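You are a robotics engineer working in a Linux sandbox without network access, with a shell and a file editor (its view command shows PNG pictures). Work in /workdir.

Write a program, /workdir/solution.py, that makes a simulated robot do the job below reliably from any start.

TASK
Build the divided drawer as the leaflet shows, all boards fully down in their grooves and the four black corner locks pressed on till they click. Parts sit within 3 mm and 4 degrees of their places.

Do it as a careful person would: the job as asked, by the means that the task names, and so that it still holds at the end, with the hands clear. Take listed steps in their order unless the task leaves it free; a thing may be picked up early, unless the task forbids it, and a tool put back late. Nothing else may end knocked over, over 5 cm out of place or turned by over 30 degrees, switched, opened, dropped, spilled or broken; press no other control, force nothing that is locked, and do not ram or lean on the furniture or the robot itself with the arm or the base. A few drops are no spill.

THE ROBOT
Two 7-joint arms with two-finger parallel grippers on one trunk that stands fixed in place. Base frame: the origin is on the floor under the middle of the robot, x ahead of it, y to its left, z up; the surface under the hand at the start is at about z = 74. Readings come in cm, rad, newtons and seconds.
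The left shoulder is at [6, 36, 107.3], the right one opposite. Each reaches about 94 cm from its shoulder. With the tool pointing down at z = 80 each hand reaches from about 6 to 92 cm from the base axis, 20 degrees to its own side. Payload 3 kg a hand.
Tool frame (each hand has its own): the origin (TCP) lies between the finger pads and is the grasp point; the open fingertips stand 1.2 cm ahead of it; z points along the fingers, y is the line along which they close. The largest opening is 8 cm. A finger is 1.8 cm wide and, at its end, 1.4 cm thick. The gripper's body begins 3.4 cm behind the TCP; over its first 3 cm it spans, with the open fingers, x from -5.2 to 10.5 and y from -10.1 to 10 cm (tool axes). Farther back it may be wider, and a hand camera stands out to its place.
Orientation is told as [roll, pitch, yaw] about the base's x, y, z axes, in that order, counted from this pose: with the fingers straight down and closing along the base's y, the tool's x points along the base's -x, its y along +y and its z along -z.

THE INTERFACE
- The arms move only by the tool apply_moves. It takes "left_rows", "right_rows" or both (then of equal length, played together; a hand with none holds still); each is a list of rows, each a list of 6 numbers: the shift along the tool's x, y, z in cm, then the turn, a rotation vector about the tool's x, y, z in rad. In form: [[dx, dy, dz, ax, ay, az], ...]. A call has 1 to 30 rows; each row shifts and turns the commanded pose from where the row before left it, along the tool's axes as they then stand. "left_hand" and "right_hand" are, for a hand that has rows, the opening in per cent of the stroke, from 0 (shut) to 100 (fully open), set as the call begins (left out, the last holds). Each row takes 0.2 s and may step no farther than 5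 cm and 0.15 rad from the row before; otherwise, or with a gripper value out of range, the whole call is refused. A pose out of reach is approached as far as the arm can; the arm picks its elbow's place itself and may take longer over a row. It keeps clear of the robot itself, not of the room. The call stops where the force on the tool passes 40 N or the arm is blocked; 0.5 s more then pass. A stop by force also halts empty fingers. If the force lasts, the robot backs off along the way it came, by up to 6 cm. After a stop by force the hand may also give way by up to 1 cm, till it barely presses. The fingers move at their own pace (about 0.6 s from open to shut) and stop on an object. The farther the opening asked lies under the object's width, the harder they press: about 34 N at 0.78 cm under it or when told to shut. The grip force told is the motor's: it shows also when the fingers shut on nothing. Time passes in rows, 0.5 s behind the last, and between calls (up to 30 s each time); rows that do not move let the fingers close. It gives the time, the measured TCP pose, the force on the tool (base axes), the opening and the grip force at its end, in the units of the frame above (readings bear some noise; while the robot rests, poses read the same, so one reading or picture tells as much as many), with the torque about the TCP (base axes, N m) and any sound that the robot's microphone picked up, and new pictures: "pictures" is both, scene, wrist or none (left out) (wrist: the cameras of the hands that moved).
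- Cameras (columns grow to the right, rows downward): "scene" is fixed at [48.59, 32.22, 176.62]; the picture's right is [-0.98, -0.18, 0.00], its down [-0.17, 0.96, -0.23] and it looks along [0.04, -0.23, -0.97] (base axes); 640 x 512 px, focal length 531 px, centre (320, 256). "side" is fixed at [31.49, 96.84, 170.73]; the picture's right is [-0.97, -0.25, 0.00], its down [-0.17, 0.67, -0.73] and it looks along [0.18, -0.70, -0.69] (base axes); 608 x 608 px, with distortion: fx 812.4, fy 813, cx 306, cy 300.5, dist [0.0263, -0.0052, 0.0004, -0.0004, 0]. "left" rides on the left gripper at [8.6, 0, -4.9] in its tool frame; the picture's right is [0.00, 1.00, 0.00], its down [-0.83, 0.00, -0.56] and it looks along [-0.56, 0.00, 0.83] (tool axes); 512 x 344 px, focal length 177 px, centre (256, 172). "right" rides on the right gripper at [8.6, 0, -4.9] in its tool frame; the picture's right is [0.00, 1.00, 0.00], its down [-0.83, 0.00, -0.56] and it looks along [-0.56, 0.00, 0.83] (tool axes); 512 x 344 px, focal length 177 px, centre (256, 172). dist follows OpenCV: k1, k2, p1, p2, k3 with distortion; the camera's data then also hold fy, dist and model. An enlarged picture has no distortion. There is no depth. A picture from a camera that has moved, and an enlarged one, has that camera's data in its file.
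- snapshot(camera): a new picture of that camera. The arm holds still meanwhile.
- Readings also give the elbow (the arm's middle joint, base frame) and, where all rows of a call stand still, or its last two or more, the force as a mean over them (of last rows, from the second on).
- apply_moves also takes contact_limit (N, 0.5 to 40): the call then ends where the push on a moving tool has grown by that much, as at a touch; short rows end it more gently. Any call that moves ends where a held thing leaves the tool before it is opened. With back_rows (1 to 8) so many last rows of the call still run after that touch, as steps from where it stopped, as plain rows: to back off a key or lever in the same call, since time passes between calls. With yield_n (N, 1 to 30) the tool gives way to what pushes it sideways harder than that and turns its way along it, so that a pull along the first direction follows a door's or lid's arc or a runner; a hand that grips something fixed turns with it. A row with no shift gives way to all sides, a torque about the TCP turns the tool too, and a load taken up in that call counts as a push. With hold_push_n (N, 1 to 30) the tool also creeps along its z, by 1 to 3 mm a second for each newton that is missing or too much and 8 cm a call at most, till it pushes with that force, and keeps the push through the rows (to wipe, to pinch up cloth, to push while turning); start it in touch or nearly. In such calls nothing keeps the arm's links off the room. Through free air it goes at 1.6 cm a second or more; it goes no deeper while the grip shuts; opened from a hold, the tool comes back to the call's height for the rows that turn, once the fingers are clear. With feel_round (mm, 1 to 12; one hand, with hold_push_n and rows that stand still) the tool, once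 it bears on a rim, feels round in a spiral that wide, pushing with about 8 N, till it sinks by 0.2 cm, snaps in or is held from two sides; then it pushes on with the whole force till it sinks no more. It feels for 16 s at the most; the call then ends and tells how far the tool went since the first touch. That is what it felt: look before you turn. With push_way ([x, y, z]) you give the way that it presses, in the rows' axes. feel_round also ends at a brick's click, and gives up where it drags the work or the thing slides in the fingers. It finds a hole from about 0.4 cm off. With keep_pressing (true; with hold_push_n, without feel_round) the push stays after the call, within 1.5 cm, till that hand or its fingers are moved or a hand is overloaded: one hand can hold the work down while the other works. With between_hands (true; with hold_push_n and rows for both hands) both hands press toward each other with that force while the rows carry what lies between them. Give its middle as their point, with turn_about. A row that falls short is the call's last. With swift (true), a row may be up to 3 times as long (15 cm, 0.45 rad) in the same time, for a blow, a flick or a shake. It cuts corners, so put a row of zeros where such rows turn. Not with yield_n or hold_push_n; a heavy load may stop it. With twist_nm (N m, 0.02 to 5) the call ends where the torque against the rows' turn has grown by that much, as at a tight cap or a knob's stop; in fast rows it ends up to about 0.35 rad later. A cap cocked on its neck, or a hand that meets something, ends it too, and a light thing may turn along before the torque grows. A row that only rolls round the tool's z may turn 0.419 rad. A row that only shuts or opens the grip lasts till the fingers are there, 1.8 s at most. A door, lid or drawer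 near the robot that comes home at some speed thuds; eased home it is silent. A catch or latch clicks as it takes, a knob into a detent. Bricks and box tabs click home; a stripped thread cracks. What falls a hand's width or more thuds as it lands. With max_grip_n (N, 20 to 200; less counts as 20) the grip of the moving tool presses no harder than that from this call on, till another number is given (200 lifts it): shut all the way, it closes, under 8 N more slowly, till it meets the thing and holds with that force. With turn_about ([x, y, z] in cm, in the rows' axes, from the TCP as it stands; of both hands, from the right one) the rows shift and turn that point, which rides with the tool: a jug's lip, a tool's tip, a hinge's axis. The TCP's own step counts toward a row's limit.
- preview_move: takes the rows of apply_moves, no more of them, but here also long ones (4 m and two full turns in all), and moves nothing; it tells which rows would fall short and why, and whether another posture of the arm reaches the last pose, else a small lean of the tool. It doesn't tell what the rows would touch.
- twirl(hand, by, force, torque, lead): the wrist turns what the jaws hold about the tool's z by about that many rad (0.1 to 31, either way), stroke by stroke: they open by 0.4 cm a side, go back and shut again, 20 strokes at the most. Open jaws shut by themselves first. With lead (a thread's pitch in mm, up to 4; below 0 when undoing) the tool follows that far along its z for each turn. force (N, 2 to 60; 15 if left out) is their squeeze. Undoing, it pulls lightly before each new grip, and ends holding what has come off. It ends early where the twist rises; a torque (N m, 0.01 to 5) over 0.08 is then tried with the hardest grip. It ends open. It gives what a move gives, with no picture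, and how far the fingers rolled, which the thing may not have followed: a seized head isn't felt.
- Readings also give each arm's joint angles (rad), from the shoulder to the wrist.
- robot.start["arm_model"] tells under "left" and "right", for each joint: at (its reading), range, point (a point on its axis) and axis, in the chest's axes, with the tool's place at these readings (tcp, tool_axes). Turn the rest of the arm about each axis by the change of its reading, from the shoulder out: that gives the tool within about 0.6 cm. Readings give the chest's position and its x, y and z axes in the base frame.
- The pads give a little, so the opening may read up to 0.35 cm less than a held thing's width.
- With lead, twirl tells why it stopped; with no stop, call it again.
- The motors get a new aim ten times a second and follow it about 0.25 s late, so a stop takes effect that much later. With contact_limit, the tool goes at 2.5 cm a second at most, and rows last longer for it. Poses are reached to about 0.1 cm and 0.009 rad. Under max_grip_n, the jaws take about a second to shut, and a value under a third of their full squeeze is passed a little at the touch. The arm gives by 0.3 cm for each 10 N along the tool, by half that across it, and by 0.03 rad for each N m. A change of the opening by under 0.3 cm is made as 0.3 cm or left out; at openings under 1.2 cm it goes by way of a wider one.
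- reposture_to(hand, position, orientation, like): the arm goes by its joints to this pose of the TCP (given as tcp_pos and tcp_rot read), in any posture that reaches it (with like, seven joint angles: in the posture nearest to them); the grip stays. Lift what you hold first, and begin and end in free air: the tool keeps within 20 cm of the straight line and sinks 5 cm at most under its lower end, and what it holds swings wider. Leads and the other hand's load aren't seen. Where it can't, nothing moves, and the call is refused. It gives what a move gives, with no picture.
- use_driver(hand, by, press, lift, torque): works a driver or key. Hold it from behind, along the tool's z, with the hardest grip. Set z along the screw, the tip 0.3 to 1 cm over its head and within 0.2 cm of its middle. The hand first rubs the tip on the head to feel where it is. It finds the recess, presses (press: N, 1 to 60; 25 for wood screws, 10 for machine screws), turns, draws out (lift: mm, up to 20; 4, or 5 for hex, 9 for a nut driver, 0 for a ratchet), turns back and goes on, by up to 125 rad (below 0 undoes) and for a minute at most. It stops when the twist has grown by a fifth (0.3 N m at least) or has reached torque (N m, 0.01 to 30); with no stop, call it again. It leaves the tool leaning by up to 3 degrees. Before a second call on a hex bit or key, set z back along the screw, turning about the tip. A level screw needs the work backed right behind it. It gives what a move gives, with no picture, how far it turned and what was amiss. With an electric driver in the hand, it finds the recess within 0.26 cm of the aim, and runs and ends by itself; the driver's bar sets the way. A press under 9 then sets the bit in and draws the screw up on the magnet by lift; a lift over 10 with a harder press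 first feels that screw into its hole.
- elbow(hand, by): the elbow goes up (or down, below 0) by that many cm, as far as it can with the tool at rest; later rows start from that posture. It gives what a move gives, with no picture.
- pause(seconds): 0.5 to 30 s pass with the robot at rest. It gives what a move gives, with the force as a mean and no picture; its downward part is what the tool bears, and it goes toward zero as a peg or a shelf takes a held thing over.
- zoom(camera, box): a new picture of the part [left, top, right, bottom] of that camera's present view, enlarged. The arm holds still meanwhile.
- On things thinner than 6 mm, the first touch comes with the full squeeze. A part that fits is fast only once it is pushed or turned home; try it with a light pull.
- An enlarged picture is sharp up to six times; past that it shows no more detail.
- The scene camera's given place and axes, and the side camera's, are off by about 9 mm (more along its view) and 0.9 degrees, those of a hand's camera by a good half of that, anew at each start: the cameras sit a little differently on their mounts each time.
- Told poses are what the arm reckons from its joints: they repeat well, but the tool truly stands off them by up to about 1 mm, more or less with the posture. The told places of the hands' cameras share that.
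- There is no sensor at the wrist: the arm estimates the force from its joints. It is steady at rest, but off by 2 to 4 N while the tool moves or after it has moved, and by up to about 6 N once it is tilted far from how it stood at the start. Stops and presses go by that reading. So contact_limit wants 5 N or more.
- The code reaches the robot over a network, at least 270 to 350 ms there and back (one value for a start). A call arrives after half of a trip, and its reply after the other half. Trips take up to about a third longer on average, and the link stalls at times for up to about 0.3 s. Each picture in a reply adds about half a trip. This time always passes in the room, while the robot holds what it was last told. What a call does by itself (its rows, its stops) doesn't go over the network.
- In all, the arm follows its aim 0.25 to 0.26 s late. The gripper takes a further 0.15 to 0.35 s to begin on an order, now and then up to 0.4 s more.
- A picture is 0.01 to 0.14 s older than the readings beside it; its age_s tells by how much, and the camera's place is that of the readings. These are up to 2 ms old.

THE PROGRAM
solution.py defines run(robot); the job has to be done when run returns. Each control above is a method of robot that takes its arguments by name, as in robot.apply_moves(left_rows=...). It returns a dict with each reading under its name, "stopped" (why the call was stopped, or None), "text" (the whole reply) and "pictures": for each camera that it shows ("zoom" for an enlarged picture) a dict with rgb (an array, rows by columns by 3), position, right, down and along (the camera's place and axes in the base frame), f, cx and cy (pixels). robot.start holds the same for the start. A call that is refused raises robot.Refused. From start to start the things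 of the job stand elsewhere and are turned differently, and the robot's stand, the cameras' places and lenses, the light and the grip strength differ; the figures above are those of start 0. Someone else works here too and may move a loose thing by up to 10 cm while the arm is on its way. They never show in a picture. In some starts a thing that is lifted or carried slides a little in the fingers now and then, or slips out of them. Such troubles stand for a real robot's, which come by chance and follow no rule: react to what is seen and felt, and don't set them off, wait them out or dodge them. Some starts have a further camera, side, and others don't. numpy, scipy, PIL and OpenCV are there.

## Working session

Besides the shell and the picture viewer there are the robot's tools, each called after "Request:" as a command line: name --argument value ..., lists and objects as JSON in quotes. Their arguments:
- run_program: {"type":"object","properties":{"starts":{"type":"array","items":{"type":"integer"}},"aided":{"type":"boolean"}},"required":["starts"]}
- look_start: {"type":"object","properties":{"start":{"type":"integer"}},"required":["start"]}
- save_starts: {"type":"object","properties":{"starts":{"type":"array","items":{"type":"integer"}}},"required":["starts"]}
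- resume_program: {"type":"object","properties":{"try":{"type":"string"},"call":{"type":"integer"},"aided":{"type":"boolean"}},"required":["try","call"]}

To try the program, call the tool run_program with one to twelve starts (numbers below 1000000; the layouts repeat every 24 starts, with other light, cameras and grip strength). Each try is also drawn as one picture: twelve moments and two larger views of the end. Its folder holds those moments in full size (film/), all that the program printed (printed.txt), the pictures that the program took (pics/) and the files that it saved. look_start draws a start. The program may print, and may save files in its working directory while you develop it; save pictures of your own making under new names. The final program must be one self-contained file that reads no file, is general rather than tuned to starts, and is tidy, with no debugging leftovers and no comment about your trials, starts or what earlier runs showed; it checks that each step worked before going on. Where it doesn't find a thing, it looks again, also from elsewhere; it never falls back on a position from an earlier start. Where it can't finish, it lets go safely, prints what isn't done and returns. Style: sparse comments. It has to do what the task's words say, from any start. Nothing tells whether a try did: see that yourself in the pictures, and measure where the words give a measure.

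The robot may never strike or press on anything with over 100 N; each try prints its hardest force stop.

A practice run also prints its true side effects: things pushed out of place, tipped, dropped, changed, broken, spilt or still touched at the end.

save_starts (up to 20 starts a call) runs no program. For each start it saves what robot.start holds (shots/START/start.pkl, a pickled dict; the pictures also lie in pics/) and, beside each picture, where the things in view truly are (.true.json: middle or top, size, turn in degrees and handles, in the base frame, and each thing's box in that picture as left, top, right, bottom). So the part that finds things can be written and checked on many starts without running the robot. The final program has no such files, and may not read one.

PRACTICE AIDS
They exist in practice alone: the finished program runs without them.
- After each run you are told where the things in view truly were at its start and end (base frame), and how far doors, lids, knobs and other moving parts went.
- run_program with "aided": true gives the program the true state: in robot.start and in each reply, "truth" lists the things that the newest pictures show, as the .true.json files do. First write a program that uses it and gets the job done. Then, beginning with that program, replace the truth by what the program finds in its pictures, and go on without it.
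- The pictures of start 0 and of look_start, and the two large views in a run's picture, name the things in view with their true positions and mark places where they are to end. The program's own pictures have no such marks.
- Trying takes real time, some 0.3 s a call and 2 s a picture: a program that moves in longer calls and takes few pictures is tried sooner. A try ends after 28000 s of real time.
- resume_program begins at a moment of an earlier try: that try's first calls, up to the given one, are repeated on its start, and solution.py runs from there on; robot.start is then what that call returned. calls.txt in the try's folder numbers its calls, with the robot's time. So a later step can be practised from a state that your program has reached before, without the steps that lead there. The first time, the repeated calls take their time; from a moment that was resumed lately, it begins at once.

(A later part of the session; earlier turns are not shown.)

```bash
cd /workdir; cat src/a_geom.py src/b_shapes.py src/d_arm.py
```

```text
"""Builds the divided drawer: front, back, long dividers, short dividers, corner locks.

Lengths are in cm. Poses are 4x4 matrices in the robot's base frame. The drawer's own frame lies on
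the table under the middle of its inside, with x from the front to the back.
"""
import copy
import functools
import itertools
from collections import Counter, namedtuple

import cv2
import numpy as np
from scipy import ndimage
from scipy.spatial import cKDTree
from scipy.spatial.transform import Rotation

UP = np.array([0.0, 0.0, 1.0])
FLIP = np.diag([-1.0, 1.0, -1.0])


class Trouble(Exception):
    """A step could not be done."""


# ---------------------------------------------------------------- poses

def pose(rot=None, pos=(0, 0, 0)):
    T = np.eye(4)
    if rot is not None:
        T[:3, :3] = rot
    T[:3, 3] = pos
    return T


def turn(vector):
    return cv2.Rodrigues(np.array(vector, float))[0]


def planar(x, y, z=0.0, yaw=0.0):
    return pose(turn([0, 0, yaw]), (x, y, z))


def rolled(angle, height):
    """A turn about a line along x at this height."""
    return planar(0, 0, height) @ pose(turn([angle, 0, 0])) @ planar(0, 0, -height)


def twist(v):
    return pose(turn(v[3:]), v[:3])


def untwist(T):
    return np.r_[T[:3, 3], Rotation.from_matrix(T[:3, :3]).as_rotvec()]


def inv(T):
    return pose(T[:3, :3].T, -T[:3, :3].T @ T[:3, 3])


def apply(T, points):
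    return np.asarray(points, float) @ T[:3, :3].T + T[:3, 3]


def shifted(T, by):
    return pose(T[:3, :3], T[:3, 3] + by)


def raised(T, height):
    return shifted(T, UP * height)


def apart(a, b, points):
    return np.linalg.norm(apply(a, points) - apply(b, points), axis=-1).max()


def unit(vectors):
    return vectors / (np.linalg.norm(vectors, axis=-1, keepdims=True) + 1e-9)


def heading(T):
    return np.arctan2(T[1, 0], T[0, 0])


def levelled(T, z):
    return planar(T[0, 3], T[1, 3], z, heading(T))


def wrap(angle):
    return (angle + np.pi) % (2 * np.pi) - np.pi


def tool_pose(pos, yaw=0.0, tilt=0.0):
    """Fingers down, turned by yaw; a positive tilt raises the camera."""
    return pose(turn([0, 0, yaw]) @ turn([0, tilt, 0]) @ FLIP, pos)


# ---------------------------------------------------------------- shapes of the parts

class Shape:
    """Sharp edges, for finding a thing in pictures, and boxes that fill it."""

    def __init__(self, edges=(), boxes=()):
        self.edges = np.array(edges, float).reshape(-1, 2, 3)
        self.boxes = np.sort(np.array(boxes, float).reshape(-1, 2, 3), axis=1)
        self._samples = self._skin = None

    def __add__(self, other):
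        return Shape(np.r_[self.edges, other.edges], np.r_[self.boxes, other.boxes])

    def at(self, T):
        return Shape(apply(T, self.edges), apply(T, self.boxes))

    def samples(self):
        """Points along the edges, their directions and their edges' numbers."""
        if self._samples is None:
            span = self.edges[:, 1] - self.edges[:, 0]
            length = np.linalg.norm(span, axis=1)
            count = np.maximum(1, (length / 0.1).astype(int))
            ids = np.repeat(np.arange(len(count)), count)
            along = np.concatenate([(np.arange(n) + 0.5) / n for n in count])
            inner = (np.minimum(along, 1 - along) * length[ids] > 0.1) | (abs(along - 0.5) < 0.26)
            ids, along = ids[inner], along[inner]
            self._samples = self.edges[ids, 0] + span[ids] * along[:, None], span[ids] / length[ids, None], ids
        return self._samples

    def skin(self):
        """Points all over the boxes' faces."""
        if self._skin is None:
            faces = []
            for low, high in self.boxes:
                pitch = 0.8 if (high - low).min() < 5 else 1.3
                grid = np.array(list(itertools.product(*(np.linspace(a, b, int((b - a) / pitch) + 2) for a, b in zip(low, high)))))
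                faces.append(grid[((grid == low) | (grid == high)).any(1)])
            self._skin = np.concatenate(faces)
        return self._skin


def outline(corners, z):
    return [[(*a, z), (*b, z)] for a, b in zip(corners, corners[1:] + corners[:1])]


def uprights(corners, z0, z1):
    return [[(*c, z0), (*c, z1)] for c in corners]


def block(x0, x1, y0, y1, z0, z1):
    corners = [(x0, y0), (x1, y0), (x1, y1), (x0, y1)]
    return Shape(outline(corners, z1) + uprights(corners, z0, z1), [[(x0, y0, z0), (x1, y1, z1)]])


def grooved(x0, x1, plain, face, z0, z1, grooves):
    """An upright board along x, with grooves (middle, width, mouth, foot, depth) in its face at y = face."""
    inward = np.sign(plain - face)
    top, lips, boxes, start = [(x0, plain), (x0, face)], [], [], x0
    for middle, width, mouth, foot, depth in sorted(grooves):
        y = face + inward * depth
        top += [(middle - mouth / 2, face), (middle - foot / 2, y), (middle + foot / 2, y), (middle + mouth / 2, face)]
        lips += [(middle - width / 2, face), (middle + width / 2, face)]
        boxes += [[(start, plain, z0), (middle - width / 2, face, z1)],
                  [(middle - width, plain, z0), (middle + width, y, z1)]]
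        start = middle + width / 2
    top += [(x1, face), (x1, plain)]
    boxes.append([(start, plain, z0), (x1, face, z1)])
    ends = [(x0, plain), (x0, face), (x1, face), (x1, plain)]
    return Shape(outline(top, z1) + uprights(lips, z0 + 0.3, z1 - 0.4) + uprights(ends, z0 + 0.3, z1), boxes)


TABLE = 74.0
FLOOR, RIM, STUD_TOP = 0.8, 6.2, 6.9
CROSSINGS, LANES = (-5.6, 0.0, 5.6), (-6.6, 0.0, 6.6)
STUDS = ((11.8, 14.05), (11.8, -14.05), (-10.8, 13.8), (-10.8, -13.8))
LOCK_RADIUS, LOCK_HEIGHT = 1.1, 1.25


def narrow_grooves(places):
    return [(x, 0.7, 0.94, 0.94, 0.4) for x in places]


def base_shape():
    shape = Shape([[(x, -13.2, FLOOR), (x, 13.2, FLOOR)] for x in (-11.2, 13.6)],
                  [[(-11.2, -13.2, 0), (13.6, 13.2, FLOOR)]])
    for s in (-1, 1):
        shape += grooved(-11.2, 13.6, s * 14.4, s * 13.2, 0, RIM, narrow_grooves(CROSSINGS) + [(11.8, 1.3, 1.54, 1.54, 0.4)])
        stops = (-11.2, -5.95, -5.25, -0.35, 0.35, 5.25, 5.95, 11.15, 12.45, 13.6)
        shape += Shape([[(a, s * 13.2, FLOOR), (b, s * 13.2, FLOOR)] for a, b in zip(stops[::2], stops[1::2])])
        y = s * 13.8
        tail = [(-11.2, y - 0.25), (-12.1, y - 0.55), (-12.1, y + 0.55), (-11.2, y + 0.25)]
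        shape += Shape(uprights(tail[1:3], 0.3, RIM - 0.4), [[(-12.1, y - 0.3, 0), (-11.2, y + 0.3, RIM - 0.3)]])
    return shape + Shape(boxes=[[(x - 0.2, y - 0.2, RIM), (x + 0.2, y + 0.2, STUD_TOP)] for x, y in STUDS])


def notched(half, places):
    """The upper half of a divider with notches, and the lower half."""
    upper = Shape(boxes=[[(-half, -0.3, 0), (half, 0.3, 2.3)]])
    stops = [-half] + [x + d for x in places for d in (-0.35, 0.35)] + [half]
    for a, b in zip(stops[::2], stops[1::2]):
        left, right = a + 0.12 * (a > -half), b - 0.12 * (b < half)
        upper += Shape(outline([(left, -0.3), (right, -0.3), (right, 0.3), (left, 0.3)], 4.6)
                       + uprights([(a, -0.3), (b, -0.3), (b, 0.3), (a, 0.3)], 2.3, 4.3),
                       [[(a, -0.3, 0), (b, 0.3, 4.6)]])
    return upper, Shape(block(-half, half, -0.3, 0.3, 2.3, 0).edges)


def foot(length, thickness):
    return Shape(block(-length / 2, length / 2, -thickness / 2, thickness / 2, 0, 0).edges[:4])


class Kind:
    """A sort of part. Its frame lies at the middle of its foot, with x along it.

    shape has the edges that show while it stands among others, whole has them all.
    """

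    def __init__(self, name, size, shape, whole=None, holds=(), reversible=False):
        self.name, self.shape, self.holds, self.reversible = name, shape, holds, reversible
        self.length, self.thickness, self.height = size
        self.whole = whole or shape + foot(self.length, self.thickness)


BASE = base_shape()
FRONT = Kind("front", (31.2, 1.8, 6.2), grooved(
    -15.6, 15.6, 0.9, -0.9, 0, 6.2, narrow_grooves(LANES) + [(x, 0.6, 0.6, 1.25, 0.95) for x in (-13.8, 13.8)])
    + Shape(boxes=[[(-0.9, 0.9, 2.2), (0.9, 2.8, 4.0)]]), holds=(4.9, -3.3, -4.9))
BACK = Kind("back", (27.0, 1.2, 5.4), grooved(-13.5, 13.5, -0.6, 0.6, 0, 5.4, narrow_grooves(LANES)),
            holds=(4.9, -3.3, -4.9))
LONG = Kind("long divider", (27.0, 0.6, 4.6), notched(13.5, LANES)[0], sum(notched(13.5, LANES), Shape()),
            (4.7, -2.8, -4.7), True)
SHORT = Kind("short divider", (23.0, 0.6, 4.6), block(-11.5, 11.5, -0.3, 0.3, 0, 4.6),
             sum(notched(11.5, CROSSINGS), Shape()).at(rolled(np.pi, 2.3)), (3.3, 2.0, -2.8), True)

SEATS = ([(FRONT, planar(-12.1, 0, 0, np.pi / 2)), (BACK, planar(11.8, 0, FLOOR, np.pi / 2))]
         + [(LONG, planar(x, 0, FLOOR, np.pi / 2)) for x in CROSSINGS] + [(SHORT, planar(0, y, FLOOR)) for y in LANES])

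SHELF = 0.5
HOLDERS = ((((FRONT, 5.85), (BACK, 1.15), (LONG, -2.55), (LONG, -5.95)), 10.9, 8.1),
           (((LONG, 5.25), (SHORT, 1.75), (SHORT, -1.75), (SHORT, -5.25)), 9.4, 7.45))


def holder_shape(slots, half_x, half_y):
    shape = block(-half_x, half_x, -half_y, half_y, 0, SHELF)
    stops = [-half_y] + sorted(y + s * (kind.thickness / 2 + 0.05) for kind, y in slots for s in (-1, 1)) + [half_y]
    for s in (-1, 1):
        for a, b in zip(stops[::2], stops[1::2]):
            comb = block(s * (half_x - 1.8), s * half_x, a, b, SHELF, 1.9)
            shape += Shape(comb.edges[:4], comb.boxes)
    return shape


def lock_shape():
    ring = [(LOCK_RADIUS * np.cos(a), LOCK_RADIUS * np.sin(a)) for a in np.arange(16) * np.pi / 8]
    return Shape(outline(ring, LOCK_HEIGHT) + outline(ring, 0.16),
                 [[(-x * 0.97, -y * 0.97, 0), (x * 0.97, y * 0.97, LOCK_HEIGHT)] for x, y in ring[1:4]])


def leaflet_shape():
    corners = [(-9.6, -21, 0.7), (-9.6, 21, 0.7), (5.25, 21, 26.4), (5.25, -21, 26.4)]
    return Shape(list(zip(corners, corners[1:] + corners[:1])),
                 [[(-9.6 + 0.578 * z, -21, z), (9.6, 21, z + 1.2)] for z in np.arange(0, 26, 1.2)])


PALM = Shape(boxes=[[(-2.1, -10.2, -6.5), (2.1, 10.2, -3.4)], [(-2.8, -10.2, -14.5), (2.8, 10.2, -6.5)],
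                    [(-5.2, -1.6, -8.6), (-2.1, 1.6, -4.2)], [(7.4, -1.5, -8.2), (10.6, 1.5, -4.6)],
                    [(2.8, -1.0, -10.3), (7.6, 1.0, -6.8)], [(-4.6, -4.6, -22.0), (4.6, 4.6, -9.5)]])
WRIST = np.array([(5.6 * np.cos(a), y, 5.6 * np.sin(a)) for a in np.arange(24) * np.pi / 12 for y in np.arange(-6, 13.5, 1.2)])
TRUNK = Shape(boxes=[[(-150, -150, 50), (150, 150, TABLE)]]
              + [[(6 - a, y - b, 50), (6 + a, y + b, 116)] for y in (-36, 36) for a, b in ((12, 6), (9.5, 9.5), (6, 12))])
LOCK = Kind("corner lock", (2 * LOCK_RADIUS, 2 * LOCK_RADIUS, LOCK_HEIGHT), lock_shape())
LEAFLET = leaflet_shape()


@functools.lru_cache
def fingers(gap, margin=0.0):
    parts = ((0.9, 0, 1.4, -0.9, 1.2), (1.0, 0, 2.1, -2.0, -0.9), (1.1, 0.2, 2.8, -3.4, -2.0))
    boxes = Shape(boxes=[[(-x, s * (gap / 2 + inner), z0), (x, s * (gap / 2 + outer), z1)]
                         for x, inner, outer, z0, z1 in parts for s in (-1, 1)]).boxes
    return Shape(boxes=boxes + [[-margin], [margin]])


# ---------------------------------------------------------------- the arms

class Lost(Trouble):
    """A part isn't where it should be. T is the pose at which it was last known."""

    def __init__(self, kind, T):
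        super().__init__(f"the {kind.name} got lost")
        self.kind, self.T = kind, T


class Stuck(Trouble):
    """A hand doesn't get to a pose."""


class Arm:
    STROKE = 8.0
    STRETCH, WRIST_BACK, WRIST_OFFSET = 71.9, 20.7, 8.8
    ROLL_RANGE = np.radians(164)

    def __init__(self, robot, side):
        self.robot, self.side = robot, side
        self.sign = 1 if side == "left" else -1
        self.shoulder = np.array(robot.start["chest position"]) + (6, 36 * self.sign, 0)
        self.gate = tool_pose((36, 45 * self.sign, TABLE + 38), 0.4 * self.sign)
        self.rest = tool_pose((12, 69 * self.sign, TABLE + 38), 1.2 * self.sign)
        self.lens, self.parked = Lens(0.6, 0.015), False
        self.load, self.sounds, self.shunned = None, "", []
        self.read(robot.start)
        self.easy_joints = list(self.joints)
        self.eye = View(robot.start["pictures"][side], self.lens)
        self.eye.told = inv(self.T) @ self.eye.told

    def read(self, reply):
        rot = Rotation.from_euler("xyz", reply[self.side + "_tcp_rot"]).as_matrix() @ FLIP
        self.T = pose(rot, reply[self.side + "_tcp_pos"])
        self.gap, self.joints = reply[self.side + "_finger_gap"], reply[self.side + "_joint angles"]
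        self.force = np.array(reply.get(self.side + "_mean force") or reply[self.side + "_wrist_force"])
        self.sounds += " ".join(line for line in reply.get("text", "").splitlines() if line.startswith("heard"))

    def roll(self, T):
        """The middle of the wrist's range of yaw at this place, and the tool's yaw from it."""
        out = T[:3, 3] - self.WRIST_BACK * T[:3, 2] - self.shoulder
        middle = np.arctan2(out[1], out[0]) - self.sign * np.pi / 4
        return middle, wrap(np.arctan2(-T[0, 1], T[1, 1]) - middle)

    def wrist(self, T):
        """The wrist's frame for a pose of the tool, with y along its housing."""
        out = T[:3, 3] - self.WRIST_BACK * T[:3, 2] - self.shoulder
        side = out - (out @ T[:3, 2]) * T[:3, 2]
        side /= np.linalg.norm(side) + 1e-9
        return pose(np.c_[side, self.sign * np.cross(T[:3, 2], side), T[:3, 2]], self.shoulder + out - self.WRIST_OFFSET * side)

    def room(self, T, skin, bodies):
        """How far the wrist and the points that ride with the tool stay from the bodies, the table and the trunk."""
        return clearance(np.r_[apply(T, skin), apply(self.wrist(T), WRIST)], [*bodies, Body(TRUNK, np.eye(4))])

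    def slack(self, T):
        """How many cm the arm has to spare at this pose; the wrist's roll counts a cm for five degrees."""
        out = T[:3, 3] - self.WRIST_BACK * T[:3, 2] - self.shoulder
        along = out @ T[:3, 2]
        stretch = np.hypot(along, np.sqrt(max(out @ out - along ** 2, 0)) - self.WRIST_OFFSET)
        return min(self.STRETCH - stretch, stretch - 20, np.degrees(self.ROLL_RANGE - abs(self.roll(T)[1])) / 5)

    def strain(self, *poses):
        """A cost for poses near the end of the arm's range, or near one that failed."""
        least = min(self.slack(T) for T in poses)
        failures = sum(apart(poses[0], raised(T, poses[0][2, 3] - T[2, 3]), np.eye(3) * 10) < 1.5 for T in self.shunned)
        return np.inf if least < 0.05 else 6 * max(0, 1 - least / 5) ** 2 + 4 * failures

    def between(self, a, b, share):
        yaw_a, yaw_b = sum(self.roll(a)), sum(self.roll(b))
        lean_a, lean_b = turn([0, 0, -yaw_a]) @ a[:3, :3], turn([0, 0, -yaw_b]) @ b[:3, :3]
        lean = lean_a @ turn(share * untwist(pose(lean_a.T @ lean_b))[3:])
        return pose(turn([0, 0, yaw_a + share * (yaw_b - yaw_a)]) @ lean, a[:3, 3] + share * (b[:3, 3] - a[:3, 3]))

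    def steps(self, poses, step=4.0):
        path = [poses[0]]
        for a, b in zip(poses, poses[1:]):
            angle = 8 * np.linalg.norm(untwist(inv(a) @ self.between(a, b, 1 / 8))[3:])
            count = int(np.ceil(max(np.linalg.norm(b[:3, 3] - a[:3, 3]) / step, angle / min(0.13, step / 25), 1) - 1e-6))
            path += [self.between(a, b, (k + 1) / count) for k in range(count)]
        return path

    def rows(self, poses, step):
        path = self.steps([self.T, *poses], step)
        return [untwist(inv(a) @ b).tolist() for a, b in zip(path, path[1:])]

    def reaches(self, *poses):
        reply = self.robot.preview_move(**{self.side + "_rows": self.rows(poses, 10.0)[:30]})
        return self.side + " hand would fall short" not in reply

    def move(self, *poses, opening=None, step=4.0, guard=None, **options):
        """Goes through the poses. Returns why it was stopped, if it was."""
        rows = self.rows(poses, step) + [[0.0] * 6] * (2 if poses else 1)
        if guard is not None:
            options["contact_limit"] = guard
        if opening is not None:
            options[self.side + "_hand"] = float(np.clip(100 * opening / self.STROKE, 0, 100))
        for first in range(0, len(rows), 30):
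            reply = self.robot.apply_moves(**{self.side + "_rows": rows[first:first + 30]}, **options)
            self.read(reply)
            if self.load is not None and self.gap < self.load.kind.thickness - 0.45 - 0.15 * (self.load.kind is LOCK):
                load, self.load = self.load, None
                raise Lost(load.kind, self.T @ load.T)
            if reply["stopped"]:
                return reply["stopped"]
        return None

    def lower(self, by, step, guard=None):
        return self.move(raised(self.T, -by), step=step, guard=guard)

    def twisted(self):
        return abs(self.joints[2]) > 1.2 and self.T[2, 2] < -0.85

    def straighten(self):
        """Brings the elbow back on top, with the tool at the gate or, if need be, farther out."""
        for T in (self.gate, shifted(self.gate, (20, -5 * self.sign, 0)), shifted(self.gate, (10, -5 * self.sign, 15))):
            self.move(T)
            angles = Rotation.from_matrix(T[:3, :3] @ FLIP).as_euler("xyz")
            try:
                return self.read(self.robot.reposture_to(hand=self.side, position=T[:3, 3].tolist(), orientation=angles.tolist(),
                                                         like=self.easy_joints))
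            except self.robot.Refused:
                continue

    def release(self, opening):
        self.load = None
        for _ in range(3):
            if not self.move(opening=opening) and self.gap > opening - 0.3:
                return
            self.lower(-0.2, 0.2)

    def align(self, goal, held, length, tolerance):
        """Brings a thing that rides with the tool to its place in spite of sticky joints, within (along, across)."""
        ends = [(length / 2, 0, 0), (-length / 2, 0, 0)]
        for attempt in range(10):
            miss = abs(apply(inv(goal @ held) @ self.T @ held, ends) - ends).max(0)
            error = (miss / (*tolerance, 0.25)).max()
            if error < 1 + max(0, attempt - 3) / 6:
                break
            self.move(self.between(self.T, goal, 1.0 if miss.max() > 0.3 else 0.7), step=1.5)
        return error

    def sees(self, T, points):
        """The share of the points that the camera would show, clear of the fingers, with the tool at T."""
        local = apply(inv(T), points)
        return (self.eye.shows(local, 8) & (self.eye.project(local)[0][:, 1] < 0.72 * self.eye.height)).mean()

    def skin(self, opening=None):
        parts = [PALM.skin(), fingers(self.gap if opening is None else opening).skin()]
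        return np.concatenate(parts + ([apply(self.load.T, self.load.kind.shape.skin())] if self.load else []))

    def bodies(self, T):
        """The hand and its wrist, as obstacles to the other hand."""
        return [Body(PALM + fingers(self.gap), T), Body(Shape(boxes=[[WRIST.min(0), WRIST.max(0)]]), self.wrist(T))]

    def look(self):
        own = Body(fingers(self.gap, 0.12) + Shape(boxes=[[(-3.0, -10, -9), (3.0, 10, -3.6)]]), self.T)
        held = [Body(self.load.kind.shape, self.T @ self.load.T)] if self.load else []
        return snapshot(self.robot, self.side, self.lens, [own] + held)

    def look_closely(self, points, most):
        view = self.look()
        points = points[view.shows(points, -20)]
        return [view, zoom(self.robot, view, points, most)] if len(points) else [view]


def from_tool(view):
    """A hand's picture, placed in the frame of its tool."""
    own, moved = view.blockers[0], copy.copy(view)
    moved.told, moved.blockers = inv(own.T) @ view.told, [Body(own.shape, np.eye(4))]
    return moved


class Load:
    """A part in a hand: its kind, its pose in the tool frame, and the tool's pose where it was taken."""

    def __init__(self, kind, T, origin):
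        self.kind, self.T, self.origin = kind, T, origin
```

```bash
cd /workdir; cat dev/show.py; python3 - <<'E'
import pickle,numpy as np
L=pickle.load(open('runs/031_start94/log.pkl','rb'))
for i,p in enumerate(L):
    if p['call']>=245:
        tr=p['truth']; tr=tr['things'] if isinstance(tr,dict) else tr or []
        s=[(t['name'],t['centre'],t['yaw'],t['tilt']) for t in tr if 'short' in t['name'] and t['centre'][2]>78.5]
        print(i,p['call'],p['cam'],p['rgb'].shape[:2],s)
E
```

```text
import sys,glob
from PIL import Image
ims=[Image.open(glob.glob(f'{sys.argv[1]}/d{int(i):03d}_*')[0]) for i in sys.argv[2].split(',')]
k=float(sys.argv[3]) if len(sys.argv)>3 else 1
W=max(i.width for i in ims); cols=max(1,int(1600/k)//W); rows=[ims[i:i+cols] for i in range(0,len(ims),cols)]
im=Image.new('RGB',(W*min(cols,len(ims)),sum(max(i.height for i in r) for r in rows))); y=0
for r in rows:
    for j,i in enumerate(r): im.paste(i,(j*W,y))
    y+=max(i.height for i in r)
im.resize((int(im.width*k),int(im.height*k)),Image.LANCZOS).save('pics/a.png')
86 246 right (344, 512) []
87 252 right (344, 512) [('short divider', [68.5, 0.3, 83.5], 0.0, 0)]
88 253 right (344, 512) [('short divider', [68.5, 0.3, 83.5], 0.0, 0)]
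89 255 right (344, 512) [('short divider', [68.5, 6.3, 88.5], 0.0, 0)]
90 256 right (344, 512) [('short divider', [68.5, 6.3, 88.5], 0.0, 0)]
91 258 right (344, 512) [('short divider', [68.5, -5.6, 88.5], 0.0, 0)]
92 259 right (344, 512) [('short divider', [68.6, -5.7, 88.5], 0.0, 0)]
93 266 right (344, 512) [('short divider', [68.6, 0.3, 81.2], 0.0, 1)]
94 267 right (344, 512) [('short divider', [68.6, 0.3, 81.2], 0.0, 1)]
95 270 right (344, 512) [('short divider', [68.7, 0.3, 83.1], 0.0, 2)]
96 271 right (344, 512) [('short divider', [68.7, 0.3, 83.1], 0.0, 2)]
97 273 right (344, 512) [('short divider', [68.6, 6.4, 88.1], 0.0, 2)]
98 274 right (344, 512) [('short divider', [68.6, 6.3, 88.1], 0.0, 2)]
99 276 right (344, 512) [('short divider', [68.9, -5.7, 88.1], 0.0, 2)]
100 277 right (344, 512) [('short divider', [68.9, -5.7, 88.1], 0.0, 2)]
101 286 right (344, 512) [('short divider', [68.7, 0.4, 81.7], 1.0, 4)]
102 287 right (344, 512) [('short divider', [68.7, 0.4, 81.7], 1.0, 4)]
103 290 right (344, 512) [('short divider', [68.8, 0.3, 83.0], 0.0, 3)]
104 291 right (344, 512) [('short divider', [68.8, 0.3, 83.0], 0.0, 3)]
105 293 right (344, 512) [('short divider', [68.8, 6.3, 88.0], 0.0, 3)]
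106 294 right (344, 512) [('short divider', [68.8, 6.3, 88.0], 0.0, 3)]
107 296 right (344, 512) [('short divider', [69.0, -5.7, 88.1], 0.0, 3)]
108 297 right (344, 512) [('short divider', [69.0, -5.7, 88.1], 0.0, 3)]
109 301 right (344, 512) [('short divider', [68.6, 0.3, 80.6], 0.0, 3)]
110 302 right (344, 512) [('short divider', [68.6, 0.3, 80.6], 0.0, 3)]
111 305 right (344, 512) [('short divider', [68.7, 0.3, 83.1], 0.0, 3)]
112 306 right (344, 512) [('short divider', [68.7, 0.3, 83.1], 0.0, 3)]
113 308 right (344, 512) [('short divider', [68.6, 6.3, 88.1], 0.0, 3)]
114 309 right (344, 512) [('short divider', [68.6, 6.3, 88.1], 0.0, 3)]
115 311 right (344, 512) [('short divider', [68.8, -5.7, 88.2], 0.0, 3)]
116 312 right (344, 512) [('short divider', [68.8, -5.7, 88.2], 0.0, 3)]
117 317 right (344, 512) [('short divider', [68.7, 0.3, 81.4], 1.0, 5)]
118 318 right (344, 512) [('short divider', [68.7, 0.3, 81.4], 1.0, 5)]
119 321 right (344, 512) [('short divider', [68.7, 0.3, 83.1], 1.0, 4)]
120 322 right (344, 512) [('short divider', [68.7, 0.3, 83.1], 1.0, 4)]
121 324 right (344, 512) [('short divider', [68.7, 6.3, 88.0], 1.0, 4)]
122 325 right (344, 512) [('short divider', [68.7, 6.3, 88.1], 1.0, 4)]
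123 327 right (344, 512) [('short divider', [68.7, -5.7, 88.1], 1.0, 4)]
124 328 right (344, 512) [('short divider', [68.7, -5.7, 88.1], 1.0, 4)]
125 332 right (344, 512) [('short divider', [68.8, 0.2, 81.4], 0.0, 6)]
126 333 right (344, 512) [('short divider', [68.8, 0.2, 81.3], 0.0, 6)]
127 336 right (344, 512) [('short divider', [68.7, 0.4, 83.0], 1.0, 5)]
128 337 right (344, 512) [('short divider', [68.7, 0.4, 83.0], 1.0, 5)]
129 339 right (344, 512) [('short divider', [68.7, 6.4, 88.0], 1.0, 5)]
130 340 right (344, 512) [('short divider', [68.7, 6.4, 88.0], 1.0, 5)]
131 342 right (344, 512) [('short divider', [68.7, -5.7, 88.0], 1.0, 5)]
132 343 right (344, 512) [('short divider', [68.7, -5.7, 88.0], 1.0, 5)]
133 348 right (344, 512) [('short divider', [68.7, 0.3, 81.3], 0.0, 6)]
134 349 right (344, 512) [('short divider', [68.7, 0.3, 81.3], 0.0, 6)]
135 352 right (344, 512) [('short divider', [68.8, 0.3, 82.9], 0.0, 5)]
136 353 right (344, 512) [('short divider', [68.8, 0.3, 82.9], 0.0, 5)]
137 355 right (344, 512) [('short divider', [68.8, 6.4, 87.9], 0.0, 5)]
138 356 right (344, 512) [('short divider', [68.8, 6.4, 87.9], 0.0, 5)]
139 358 right (344, 512) [('short divider', [68.9, -5.7, 87.9], 0.0, 5)]
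140 359 right (344, 512) [('short divider', [68.9, -5.7, 87.9], 0.0, 5)]
141 364 right (344, 512) [('short divider', [68.8, 0.3, 81.2], 0.0, 6)]
142 365 right (344, 512) [('short divider', [68.8, 0.4, 81.2], 0.0, 7)]
143 368 right (344, 512) [('short divider', [68.9, 0.2, 82.8], 0.0, 6)]
144 369 right (344, 512) [('short divider', [68.9, 0.2, 82.8], 0.0, 6)]
145 371 right (344, 512) [('short divider', [68.8, 6.3, 87.7], 0.0, 6)]
146 372 right (344, 512) [('short divider', [68.8, 6.3, 87.7], 0.0, 6)]
147 374 right (344, 512) [('short divider', [68.9, -5.8, 87.9], 1.0, 6)]
148 375 right (344, 512) [('short divider', [68.9, -5.8, 87.9], 1.0, 6)]
149 379 right (344, 512) [('short divider', [68.9, 0.4, 81.0], 0.0, 8)]
150 380 right (344, 512) [('short divider', [68.9, 0.4, 81.0], 0.0, 8)]
151 383 right (344, 512) [('short divider', [68.8, 0.4, 82.9], 0.0, 4)]
152 384 right (344, 512) [('short divider', [68.8, 0.4, 82.9], 0.0, 4)]
153 386 right (344, 512) [('short divider', [68.8, 6.4, 87.9], 0.0, 4)]
154 387 right (344, 512) [('short divider', [68.8, 6.4, 87.9], 0.0, 4)]
155 389 right (344, 512) [('short divider', [68.8, -5.7, 87.8], 0.0, 4)]
156 390 right (344, 512) [('short divider', [68.8, -5.7, 87.8], 0.0, 4)]
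157 395 right (344, 512) [('short divider', [68.8, 0.3, 82.0], 0.0, 2)]
158 396 right (344, 512) [('short divider', [68.8, 0.3, 82.0], 0.0, 2)]
159 399 right (344, 512) [('short divider', [68.8, 0.3, 82.9], 0.0, 4)]
160 400 right (344, 512) [('short divider', [68.8, 0.3, 82.9], 0.0, 4)]
161 402 right (344, 512) [('short divider', [68.7, 6.3, 87.9], 0.0, 4)]
162 403 right (344, 512) [('short divider', [68.7, 6.3, 87.9], 0.0, 4)]
163 405 right (344, 512) [('short divider', [68.9, -5.7, 87.9], 0.0, 4)]
164 406 right (344, 512) [('short divider', [68.9, -5.7, 87.9], 0.0, 4)]
165 410 right (344, 512) [('short divider', [68.8, 0.4, 82.0], 0.0, 2)]
166 411 right (344, 512) [('short divider', [68.8, 0.4, 82.0], 0.0, 2)]
```

View /workdir/runs/031_start94/d034_track.jpg

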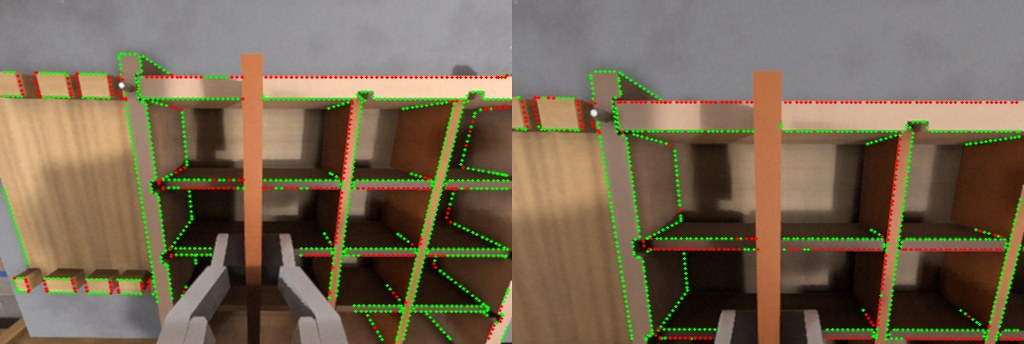

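```bash
cd /workdir; python3 - <<'E'
import pickle,numpy as np
np.set_printoptions(precision=2,suppress=True)
L=pickle.load(open('runs/031_start94/log.pkl','rb'))
last=None
for i,p in enumerate(L):
    if p['call']>=245 and i%2==0:
        tr=p['truth']; tr=tr['things'] if isinstance(tr,dict) else tr or []
        s=[t for t in tr if 'short' in t['name'] and t['centre'][2]>78.5]
        T,gap,lens,load=p['tool']['right']
        if load is None or not s: continue
        B=T@load; c=B[:3,3]+2.3*B[:3,2]
        if last is None: print(s[0]); last=1
        print(i,p['call'],'believed',c,'pitch %.1f'%np.degrees(np.arcsin(B[2,0])),'truth',s[0]['centre'],s[0]['tilt'],'toolpitch %.1f'%np.degrees(np.arcsin(T[2,0])), s[0].get('size'))
E
python3 dev/show.py runs/031_start94 28,30,38
```

```text
{'name': 'short divider', 'centre': [68.5, 0.3, 83.5], 'size': [23.0, 0.6, 4.6], 'yaw': 0.0, 'tilt': 0, 'foot_top_z': [81.2, 85.8]}
88 253 believed [68.52  0.34 83.59] pitch -0.1 truth [68.5, 0.3, 83.5] 0 toolpitch 18.8 [23.0, 0.6, 4.6]
90 256 believed [68.49  6.37 88.53] pitch -0.1 truth [68.5, 6.3, 88.5] 0 toolpitch 18.8 [23.0, 0.6, 4.6]
92 259 believed [68.51 -5.62 88.6 ] pitch -0.3 truth [68.6, -5.7, 88.5] 0 toolpitch 18.6 [23.0, 0.6, 4.6]
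94 267 believed [68.5   0.31 81.27] pitch 0.5 truth [68.6, 0.3, 81.2] 1 toolpitch 19.4 [23.0, 0.6, 4.6]
96 271 believed [68.57  0.37 83.71] pitch -0.5 truth [68.7, 0.3, 83.1] 2 toolpitch 20.8 [23.0, 0.6, 4.6]
98 274 believed [68.45  6.42 88.69] pitch -0.5 truth [68.6, 6.3, 88.1] 2 toolpitch 20.8 [23.0, 0.6, 4.6]
100 277 believed [68.72 -5.64 88.73] pitch -0.5 truth [68.9, -5.7, 88.1] 2 toolpitch 20.8 [23.0, 0.6, 4.6]
102 287 believed [68.56  0.44 82.32] pitch 1.3 truth [68.7, 0.4, 81.7] 4 toolpitch 22.6 [23.0, 0.6, 4.6]
104 291 believed [68.63  0.38 83.64] pitch 0.2 truth [68.8, 0.3, 83.0] 3 toolpitch 21.5 [23.0, 0.6, 4.6]
106 294 believed [68.55  6.42 88.58] pitch 0.2 truth [68.8, 6.3, 88.0] 3 toolpitch 21.5 [23.0, 0.6, 4.6]
108 297 believed [68.76 -5.62 88.75] pitch 0.2 truth [69.0, -5.7, 88.1] 3 toolpitch 21.5 [23.0, 0.6, 4.6]
110 302 believed [68.42  0.39 81.24] pitch 0.4 truth [68.6, 0.3, 80.6] 3 toolpitch 21.7 [23.0, 0.6, 4.6]
112 306 believed [68.56  0.38 83.81] pitch -0.2 truth [68.7, 0.3, 83.1] 3 toolpitch 21.1 [23.0, 0.6, 4.6]
114 309 believed [68.46  6.38 88.76] pitch -0.2 truth [68.6, 6.3, 88.1] 3 toolpitch 21.1 [23.0, 0.6, 4.6]
116 312 believed [68.65 -5.62 88.86] pitch -0.2 truth [68.8, -5.7, 88.2] 3 toolpitch 21.1 [23.0, 0.6, 4.6]
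118 318 believed [68.43  0.39 82.11] pitch 1.2 truth [68.7, 0.3, 81.4] 5 toolpitch 22.6 [23.0, 0.6, 4.6]
120 322 believed [68.54  0.36 83.77] pitch -0.2 truth [68.7, 0.3, 83.1] 4 toolpitch 21.1 [23.0, 0.6, 4.6]
122 325 believed [68.52  6.42 88.75] pitch -0.2 truth [68.7, 6.3, 88.1] 4 toolpitch 21.1 [23.0, 0.6, 4.6]
124 328 believed [68.57 -5.65 88.82] pitch -0.2 truth [68.7, -5.7, 88.1] 4 toolpitch 21.1 [23.0, 0.6, 4.6]
126 333 believed [68.54  0.32 82.13] pitch 0.9 truth [68.8, 0.2, 81.3] 6 toolpitch 22.2 [23.0, 0.6, 4.6]
128 337 believed [68.49  0.43 83.78] pitch -0.2 truth [68.7, 0.4, 83.0] 5 toolpitch 21.0 [23.0, 0.6, 4.6]
130 340 believed [68.49  6.45 88.8 ] pitch -0.2 truth [68.7, 6.4, 88.0] 5 toolpitch 21.0 [23.0, 0.6, 4.6]
132 343 believed [68.51 -5.61 88.84] pitch -0.2 truth [68.7, -5.7, 88.0] 5 toolpitch 21.0 [23.0, 0.6, 4.6]
134 349 believed [68.47  0.38 82.18] pitch 0.6 truth [68.7, 0.3, 81.3] 6 toolpitch 21.7 [23.0, 0.6, 4.6]
136 353 believed [68.59  0.4  83.75] pitch -0.1 truth [68.8, 0.3, 82.9] 5 toolpitch 21.0 [23.0, 0.6, 4.6]
138 356 believed [68.53  6.47 88.75] pitch -0.1 truth [68.8, 6.4, 87.9] 5 toolpitch 21.0 [23.0, 0.6, 4.6]
140 359 believed [68.71 -5.63 88.79] pitch -0.2 truth [68.9, -5.7, 87.9] 5 toolpitch 20.9 [23.0, 0.6, 4.6]
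142 365 believed [68.55  0.45 82.16] pitch 0.4 truth [68.8, 0.4, 81.2] 7 toolpitch 21.4 [23.0, 0.6, 4.6]
144 369 believed [68.6   0.3  83.78] pitch -0.1 truth [68.9, 0.2, 82.8] 6 toolpitch 20.9 [23.0, 0.6, 4.6]
146 372 believed [68.48  6.35 88.67] pitch -0.1 truth [68.8, 6.3, 87.7] 6 toolpitch 20.9 [23.0, 0.6, 4.6]
148 375 believed [68.66 -5.73 88.84] pitch -0.1 truth [68.9, -5.8, 87.9] 6 toolpitch 20.9 [23.0, 0.6, 4.6]
150 380 believed [68.54  0.47 82.05] pitch 0.5 truth [68.9, 0.4, 81.0] 8 toolpitch 21.4 [23.0, 0.6, 4.6]
152 384 believed [68.55  0.35 83.69] pitch 0.0 truth [68.8, 0.4, 82.9] 4 toolpitch 18.1 [23.0, 0.6, 4.6]
154 387 believed [68.54  6.41 88.71] pitch -0.2 truth [68.8, 6.4, 87.9] 4 toolpitch 17.9 [23.0, 0.6, 4.6]
156 390 believed [68.57 -5.66 88.71] pitch -0.2 truth [68.8, -5.7, 87.8] 4 toolpitch 17.9 [23.0, 0.6, 4.6]
158 396 believed [68.58  0.41 82.89] pitch -2.1 truth [68.8, 0.3, 82.0] 2 toolpitch 15.9 [23.0, 0.6, 4.6]
160 400 believed [68.53  0.37 83.76] pitch -0.4 truth [68.8, 0.3, 82.9] 4 toolpitch 17.7 [23.0, 0.6, 4.6]
162 403 believed [68.49  6.35 88.77] pitch -0.4 truth [68.7, 6.3, 87.9] 4 toolpitch 17.7 [23.0, 0.6, 4.6]
164 406 believed [68.67 -5.6  88.74] pitch -0.4 truth [68.9, -5.7, 87.9] 4 toolpitch 17.7 [23.0, 0.6, 4.6]
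166 411 believed [68.61  0.43 82.93] pitch -2.6 truth [68.8, 0.4, 82.0] 2 toolpitch 15.4 [23.0, 0.6, 4.6]
```

View /workdir/pics/a.png

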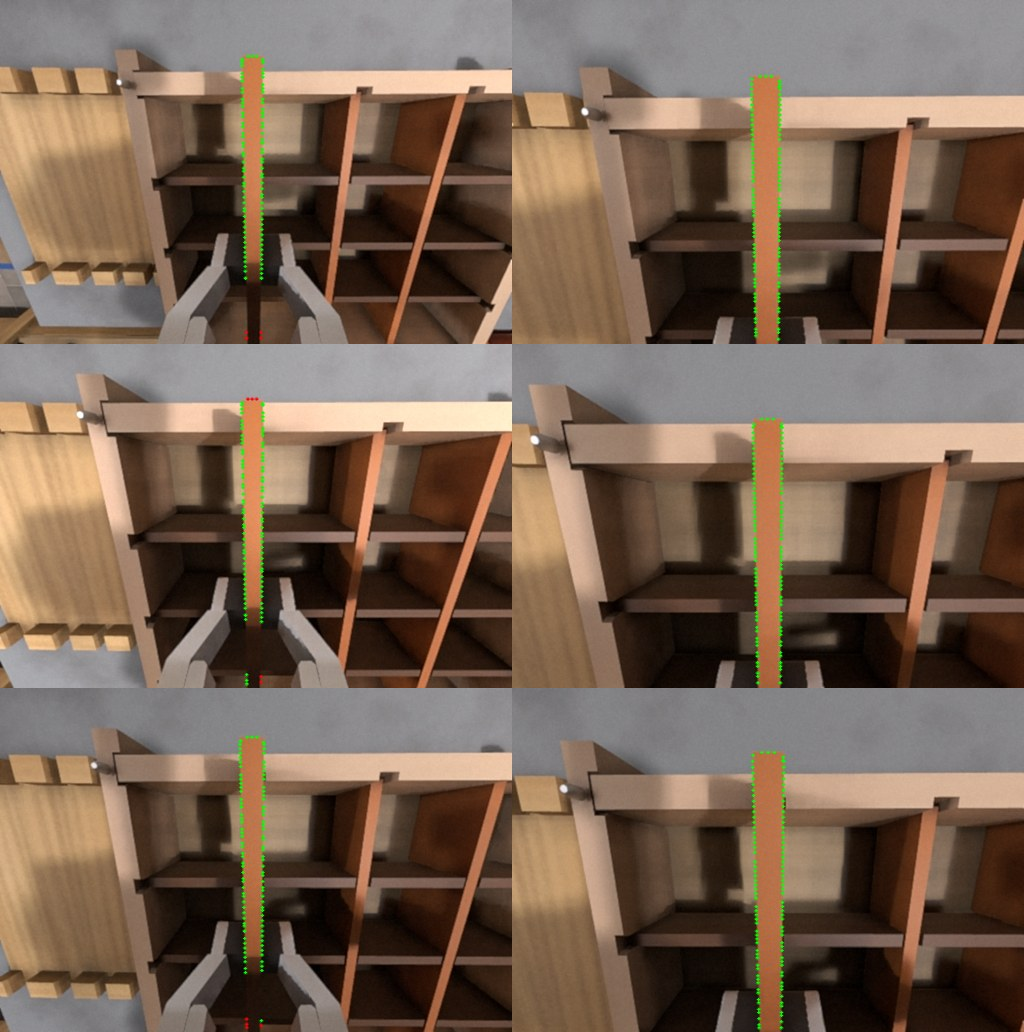

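```bash
cd /workdir; grep -n "^def \|^class \|    def " src/g_fallen.py src/e_bench.py src/c_vision.py | cut -c1-150; sed -n '/^def build/,$p' src/g_fallen.py
```

```text
src/g_fallen.py:3:class Fallen(Body):
src/g_fallen.py:6:    def __init__(self, kind, T, holder=None, slot=None):
src/g_fallen.py:11:class Clue:
src/g_fallen.py:16:    def __init__(self, view, known, screens, centre, radius):
src/g_fallen.py:39:    def explains(self, uv, normals):
src/g_fallen.py:43:    def planes(self, count):
src/g_fallen.py:50:    def length_on(self, points, directions):
src/g_fallen.py:57:    def evidence(self, body, known):
src/g_fallen.py:65:def distinct(scores, places, gap, count):
src/g_fallen.py:74:def long_edges(clues, kind, centre, along, radius):
src/g_fallen.py:91:def sections(clues, kind, points, directions):
src/g_fallen.py:113:def fallen_pose(views, kind, known, screens, last, guesses, radius):
src/g_fallen.py:135:def knocked(views, holder, part, others):
src/g_fallen.py:148:def views_about(bench, arm, T):
src/g_fallen.py:160:def review(bench, views, centre):
src/g_fallen.py:183:def seek_board(bench, kind, last, seats):
src/g_fallen.py:212:def any_holds(kind):
src/g_fallen.py:222:def seating_holds(bench, arm, kind, seats):
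src/g_fallen.py:229:class Rescue:
src/g_fallen.py:232:    def __init__(self, arm, board, cost, side, hold, lean):
src/g_fallen.py:246:    def weigh_room(self, bench):
src/g_fallen.py:257:def easiest_rescue(bench, boards, holds, limit=np.inf):
src/g_fallen.py:263:class Drag:
src/g_fallen.py:266:    def __init__(self, cost, arm, board, spots, yaw, tilt, presses):
src/g_fallen.py:271:    def weigh_room(self, bench):
src/g_fallen.py:278:def drags(bench, board):
src/g_fallen.py:303:def easiest_drag(bench, boards, holds, limit):
src/g_fallen.py:323:def drag_board(bench, drag):
src/g_fallen.py:338:def take_fallen(bench, rescue):
src/g_fallen.py:368:class Handover:
src/g_fallen.py:371:    def __init__(self, cost, giver, taker, T, side, hold):
src/g_fallen.py:380:    def weigh_room(self, bench):
src/g_fallen.py:387:def beside_hand(giver, holds):
src/g_fallen.py:395:def handover_places(bench, giver):
src/g_fallen.py:406:def easiest_handover(bench, giver, taker, holds, places=None):
src/g_fallen.py:414:def next_handover(bench, giver, taker, seats):
src/g_fallen.py:433:def hand_over(bench, plan):
src/g_fallen.py:468:def fetch_fallen(bench, kind, seats):
src/g_fallen.py:495:def build(bench, kind, seat, fetch=fetch_board):
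src/e_bench.py:3:class Stand:
src/e_bench.py:6:    def __init__(self, name, bare, parts=()):
src/e_bench.py:11:    def without(self, part):
src/e_bench.py:14:    def add(self, kind, T):
src/e_bench.py:18:    def remove(self, part):
src/e_bench.py:22:    def level(self):
src/e_bench.py:26:def corners(body):
src/e_bench.py:31:class Bench:
src/e_bench.py:32:    def __init__(self, robot):
src/e_bench.py:41:    def stands(self, but=None):
src/e_bench.py:44:    def things(self, but=None):
src/e_bench.py:49:    def cruise(self):
src/e_bench.py:53:    def route(self, arm, start, goal, skin):
src/e_bench.py:62:        def room(poses):
src/e_bench.py:76:    def travel(self, arm, goal, opening=None):
src/e_bench.py:90:    def park(self, arm):
src/e_bench.py:96:    def use(self, arm):
src/e_bench.py:103:    def wake(self, arm):
src/e_bench.py:107:    def straighten(self, arm):
src/e_bench.py:113:    def vantages(self, arm, points, heights, tilts):
src/e_bench.py:126:    def first_free(self, arm, choices):
src/e_bench.py:133:    def aside(self, arm, T, offsets):
src/e_bench.py:139:    def viewpoint(self, arm, eye, points):
src/e_bench.py:150:    def lookout(self, arm, points, height, yaw, screens=()):
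src/e_bench.py:156:    def overlook(self, arm, points, height=40):
src/e_bench.py:164:    def nearest_arms(self, point):
src/e_bench.py:167:    def clear_scene(self):
src/e_bench.py:174:    def ready(self, arm):
src/e_bench.py:208:    def wide_views(self):
src/e_bench.py:217:    def find(self, stand, views=()):
src/e_bench.py:234:    def find_leaflets(self, views):
src/e_bench.py:247:    def table(self, view):
src/e_bench.py:256:    def survey(self):
src/e_bench.py:273:    def track(self, arm, stand, views):
src/c_vision.py:6:class Lens:
src/c_vision.py:9:    def __init__(self, shift, angle):
src/c_vision.py:16:class Body:
src/c_vision.py:19:    def __init__(self, shape, T, sigma=None):
src/c_vision.py:24:class View:
src/c_vision.py:25:    def __init__(self, picture, lens, blockers=(), camera=None):
src/c_vision.py:40:    def T(self):
src/c_vision.py:43:    def project(self, points):
src/c_vision.py:48:    def shows(self, points, border=3):
src/c_vision.py:53:    def onto(self, uv, z):
src/c_vision.py:59:    def sample(self, uv, image=None):
src/c_vision.py:66:    def bare(self, points, bodies):
src/c_vision.py:76:    def ridges(self):
src/c_vision.py:93:    def only(self, keep):
src/c_vision.py:99:    def nearness(self, radius):
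src/c_vision.py:113:def snapshot(robot, camera, lens, blockers=()):
src/c_vision.py:117:def zoom(robot, view, points, most):
src/c_vision.py:127:def hidden(points, eye, bodies):
src/c_vision.py:145:class Marks:
src/c_vision.py:148:    def __init__(self, view, body, others=(), spacing=5.0):
src/c_vision.py:165:    def __len__(self):
src/c_vision.py:168:    def place(self, T=None):
src/c_vision.py:176:    def profiles(self, reach):
src/c_vision.py:187:    def match(self, reach):
src/c_vision.py:203:    def residuals(self):
src/c_vision.py:210:    def support(self, within=1.0):
src/c_vision.py:216:def mark(views, bodies, others=()):
src/c_vision.py:221:def settle(marks, free):
src/c_vision.py:247:def fit(views, bodies, others=(), lenses=(), reach=(0.3, 0.2, 0.12, 0.06)):
src/c_vision.py:261:def agreement(marks):
src/c_vision.py:268:def span(half, step):
src/c_vision.py:272:def search(views, shape, frames, grid, grain, count=1):
src/c_vision.py:300:def turned(T, half, step):
src/c_vision.py:304:def home_in(views, shape, T, others=(), within=1.5, depth=0.0):
src/c_vision.py:311:def locate(views, shape, T, within, angle, others=(), depth=0.0, count=4):
src/c_vision.py:319:def overlaps(shape, T, bodies):
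src/c_vision.py:329:def calibrate(views, body, lens):
src/c_vision.py:343:def clearance(points, bodies):
def build(bench, kind, seat, fetch=fetch_board):
    """Seats a board, and sees to it wherever it may fall."""
    drawer, seats = bench.drawer, [seat, seat @ planar(0, 0, 0, np.pi)][:1 + kind.reversible]
    lost = None
    for _ in range(12):
        try:
            if lost is not None:
                T, lost = seek_board(bench, kind, lost, seats), None
                if any(is_down(kind, inv(drawer.T @ place) @ T) for place in seats):
                    return drawer.add(kind, seat)
                bench.fallen.append(Fallen(kind, T))
            fallen = any(board.kind is kind for board in bench.fallen)
            arm = (fetch_fallen if fallen else fetch)(bench, kind, seats)
            if arm is not None:
                place = min(seats, key=lambda T: seating(bench, arm, kind, drawer.T @ T @ inv(arm.load.T)))
                insert_board(bench, arm, place, fallen)
                inspect_board(bench, arm, kind, place)
                return drawer.add(kind, seat)
        except Lost as loss:
            lost = loss.T
        except Stuck:
            for arm in bench.arms:
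                if arm.load:
                    lost = put_back(bench, arm)
    raise Trouble(f"the {kind.name} doesn't get fully down")


DEBUG = []
```

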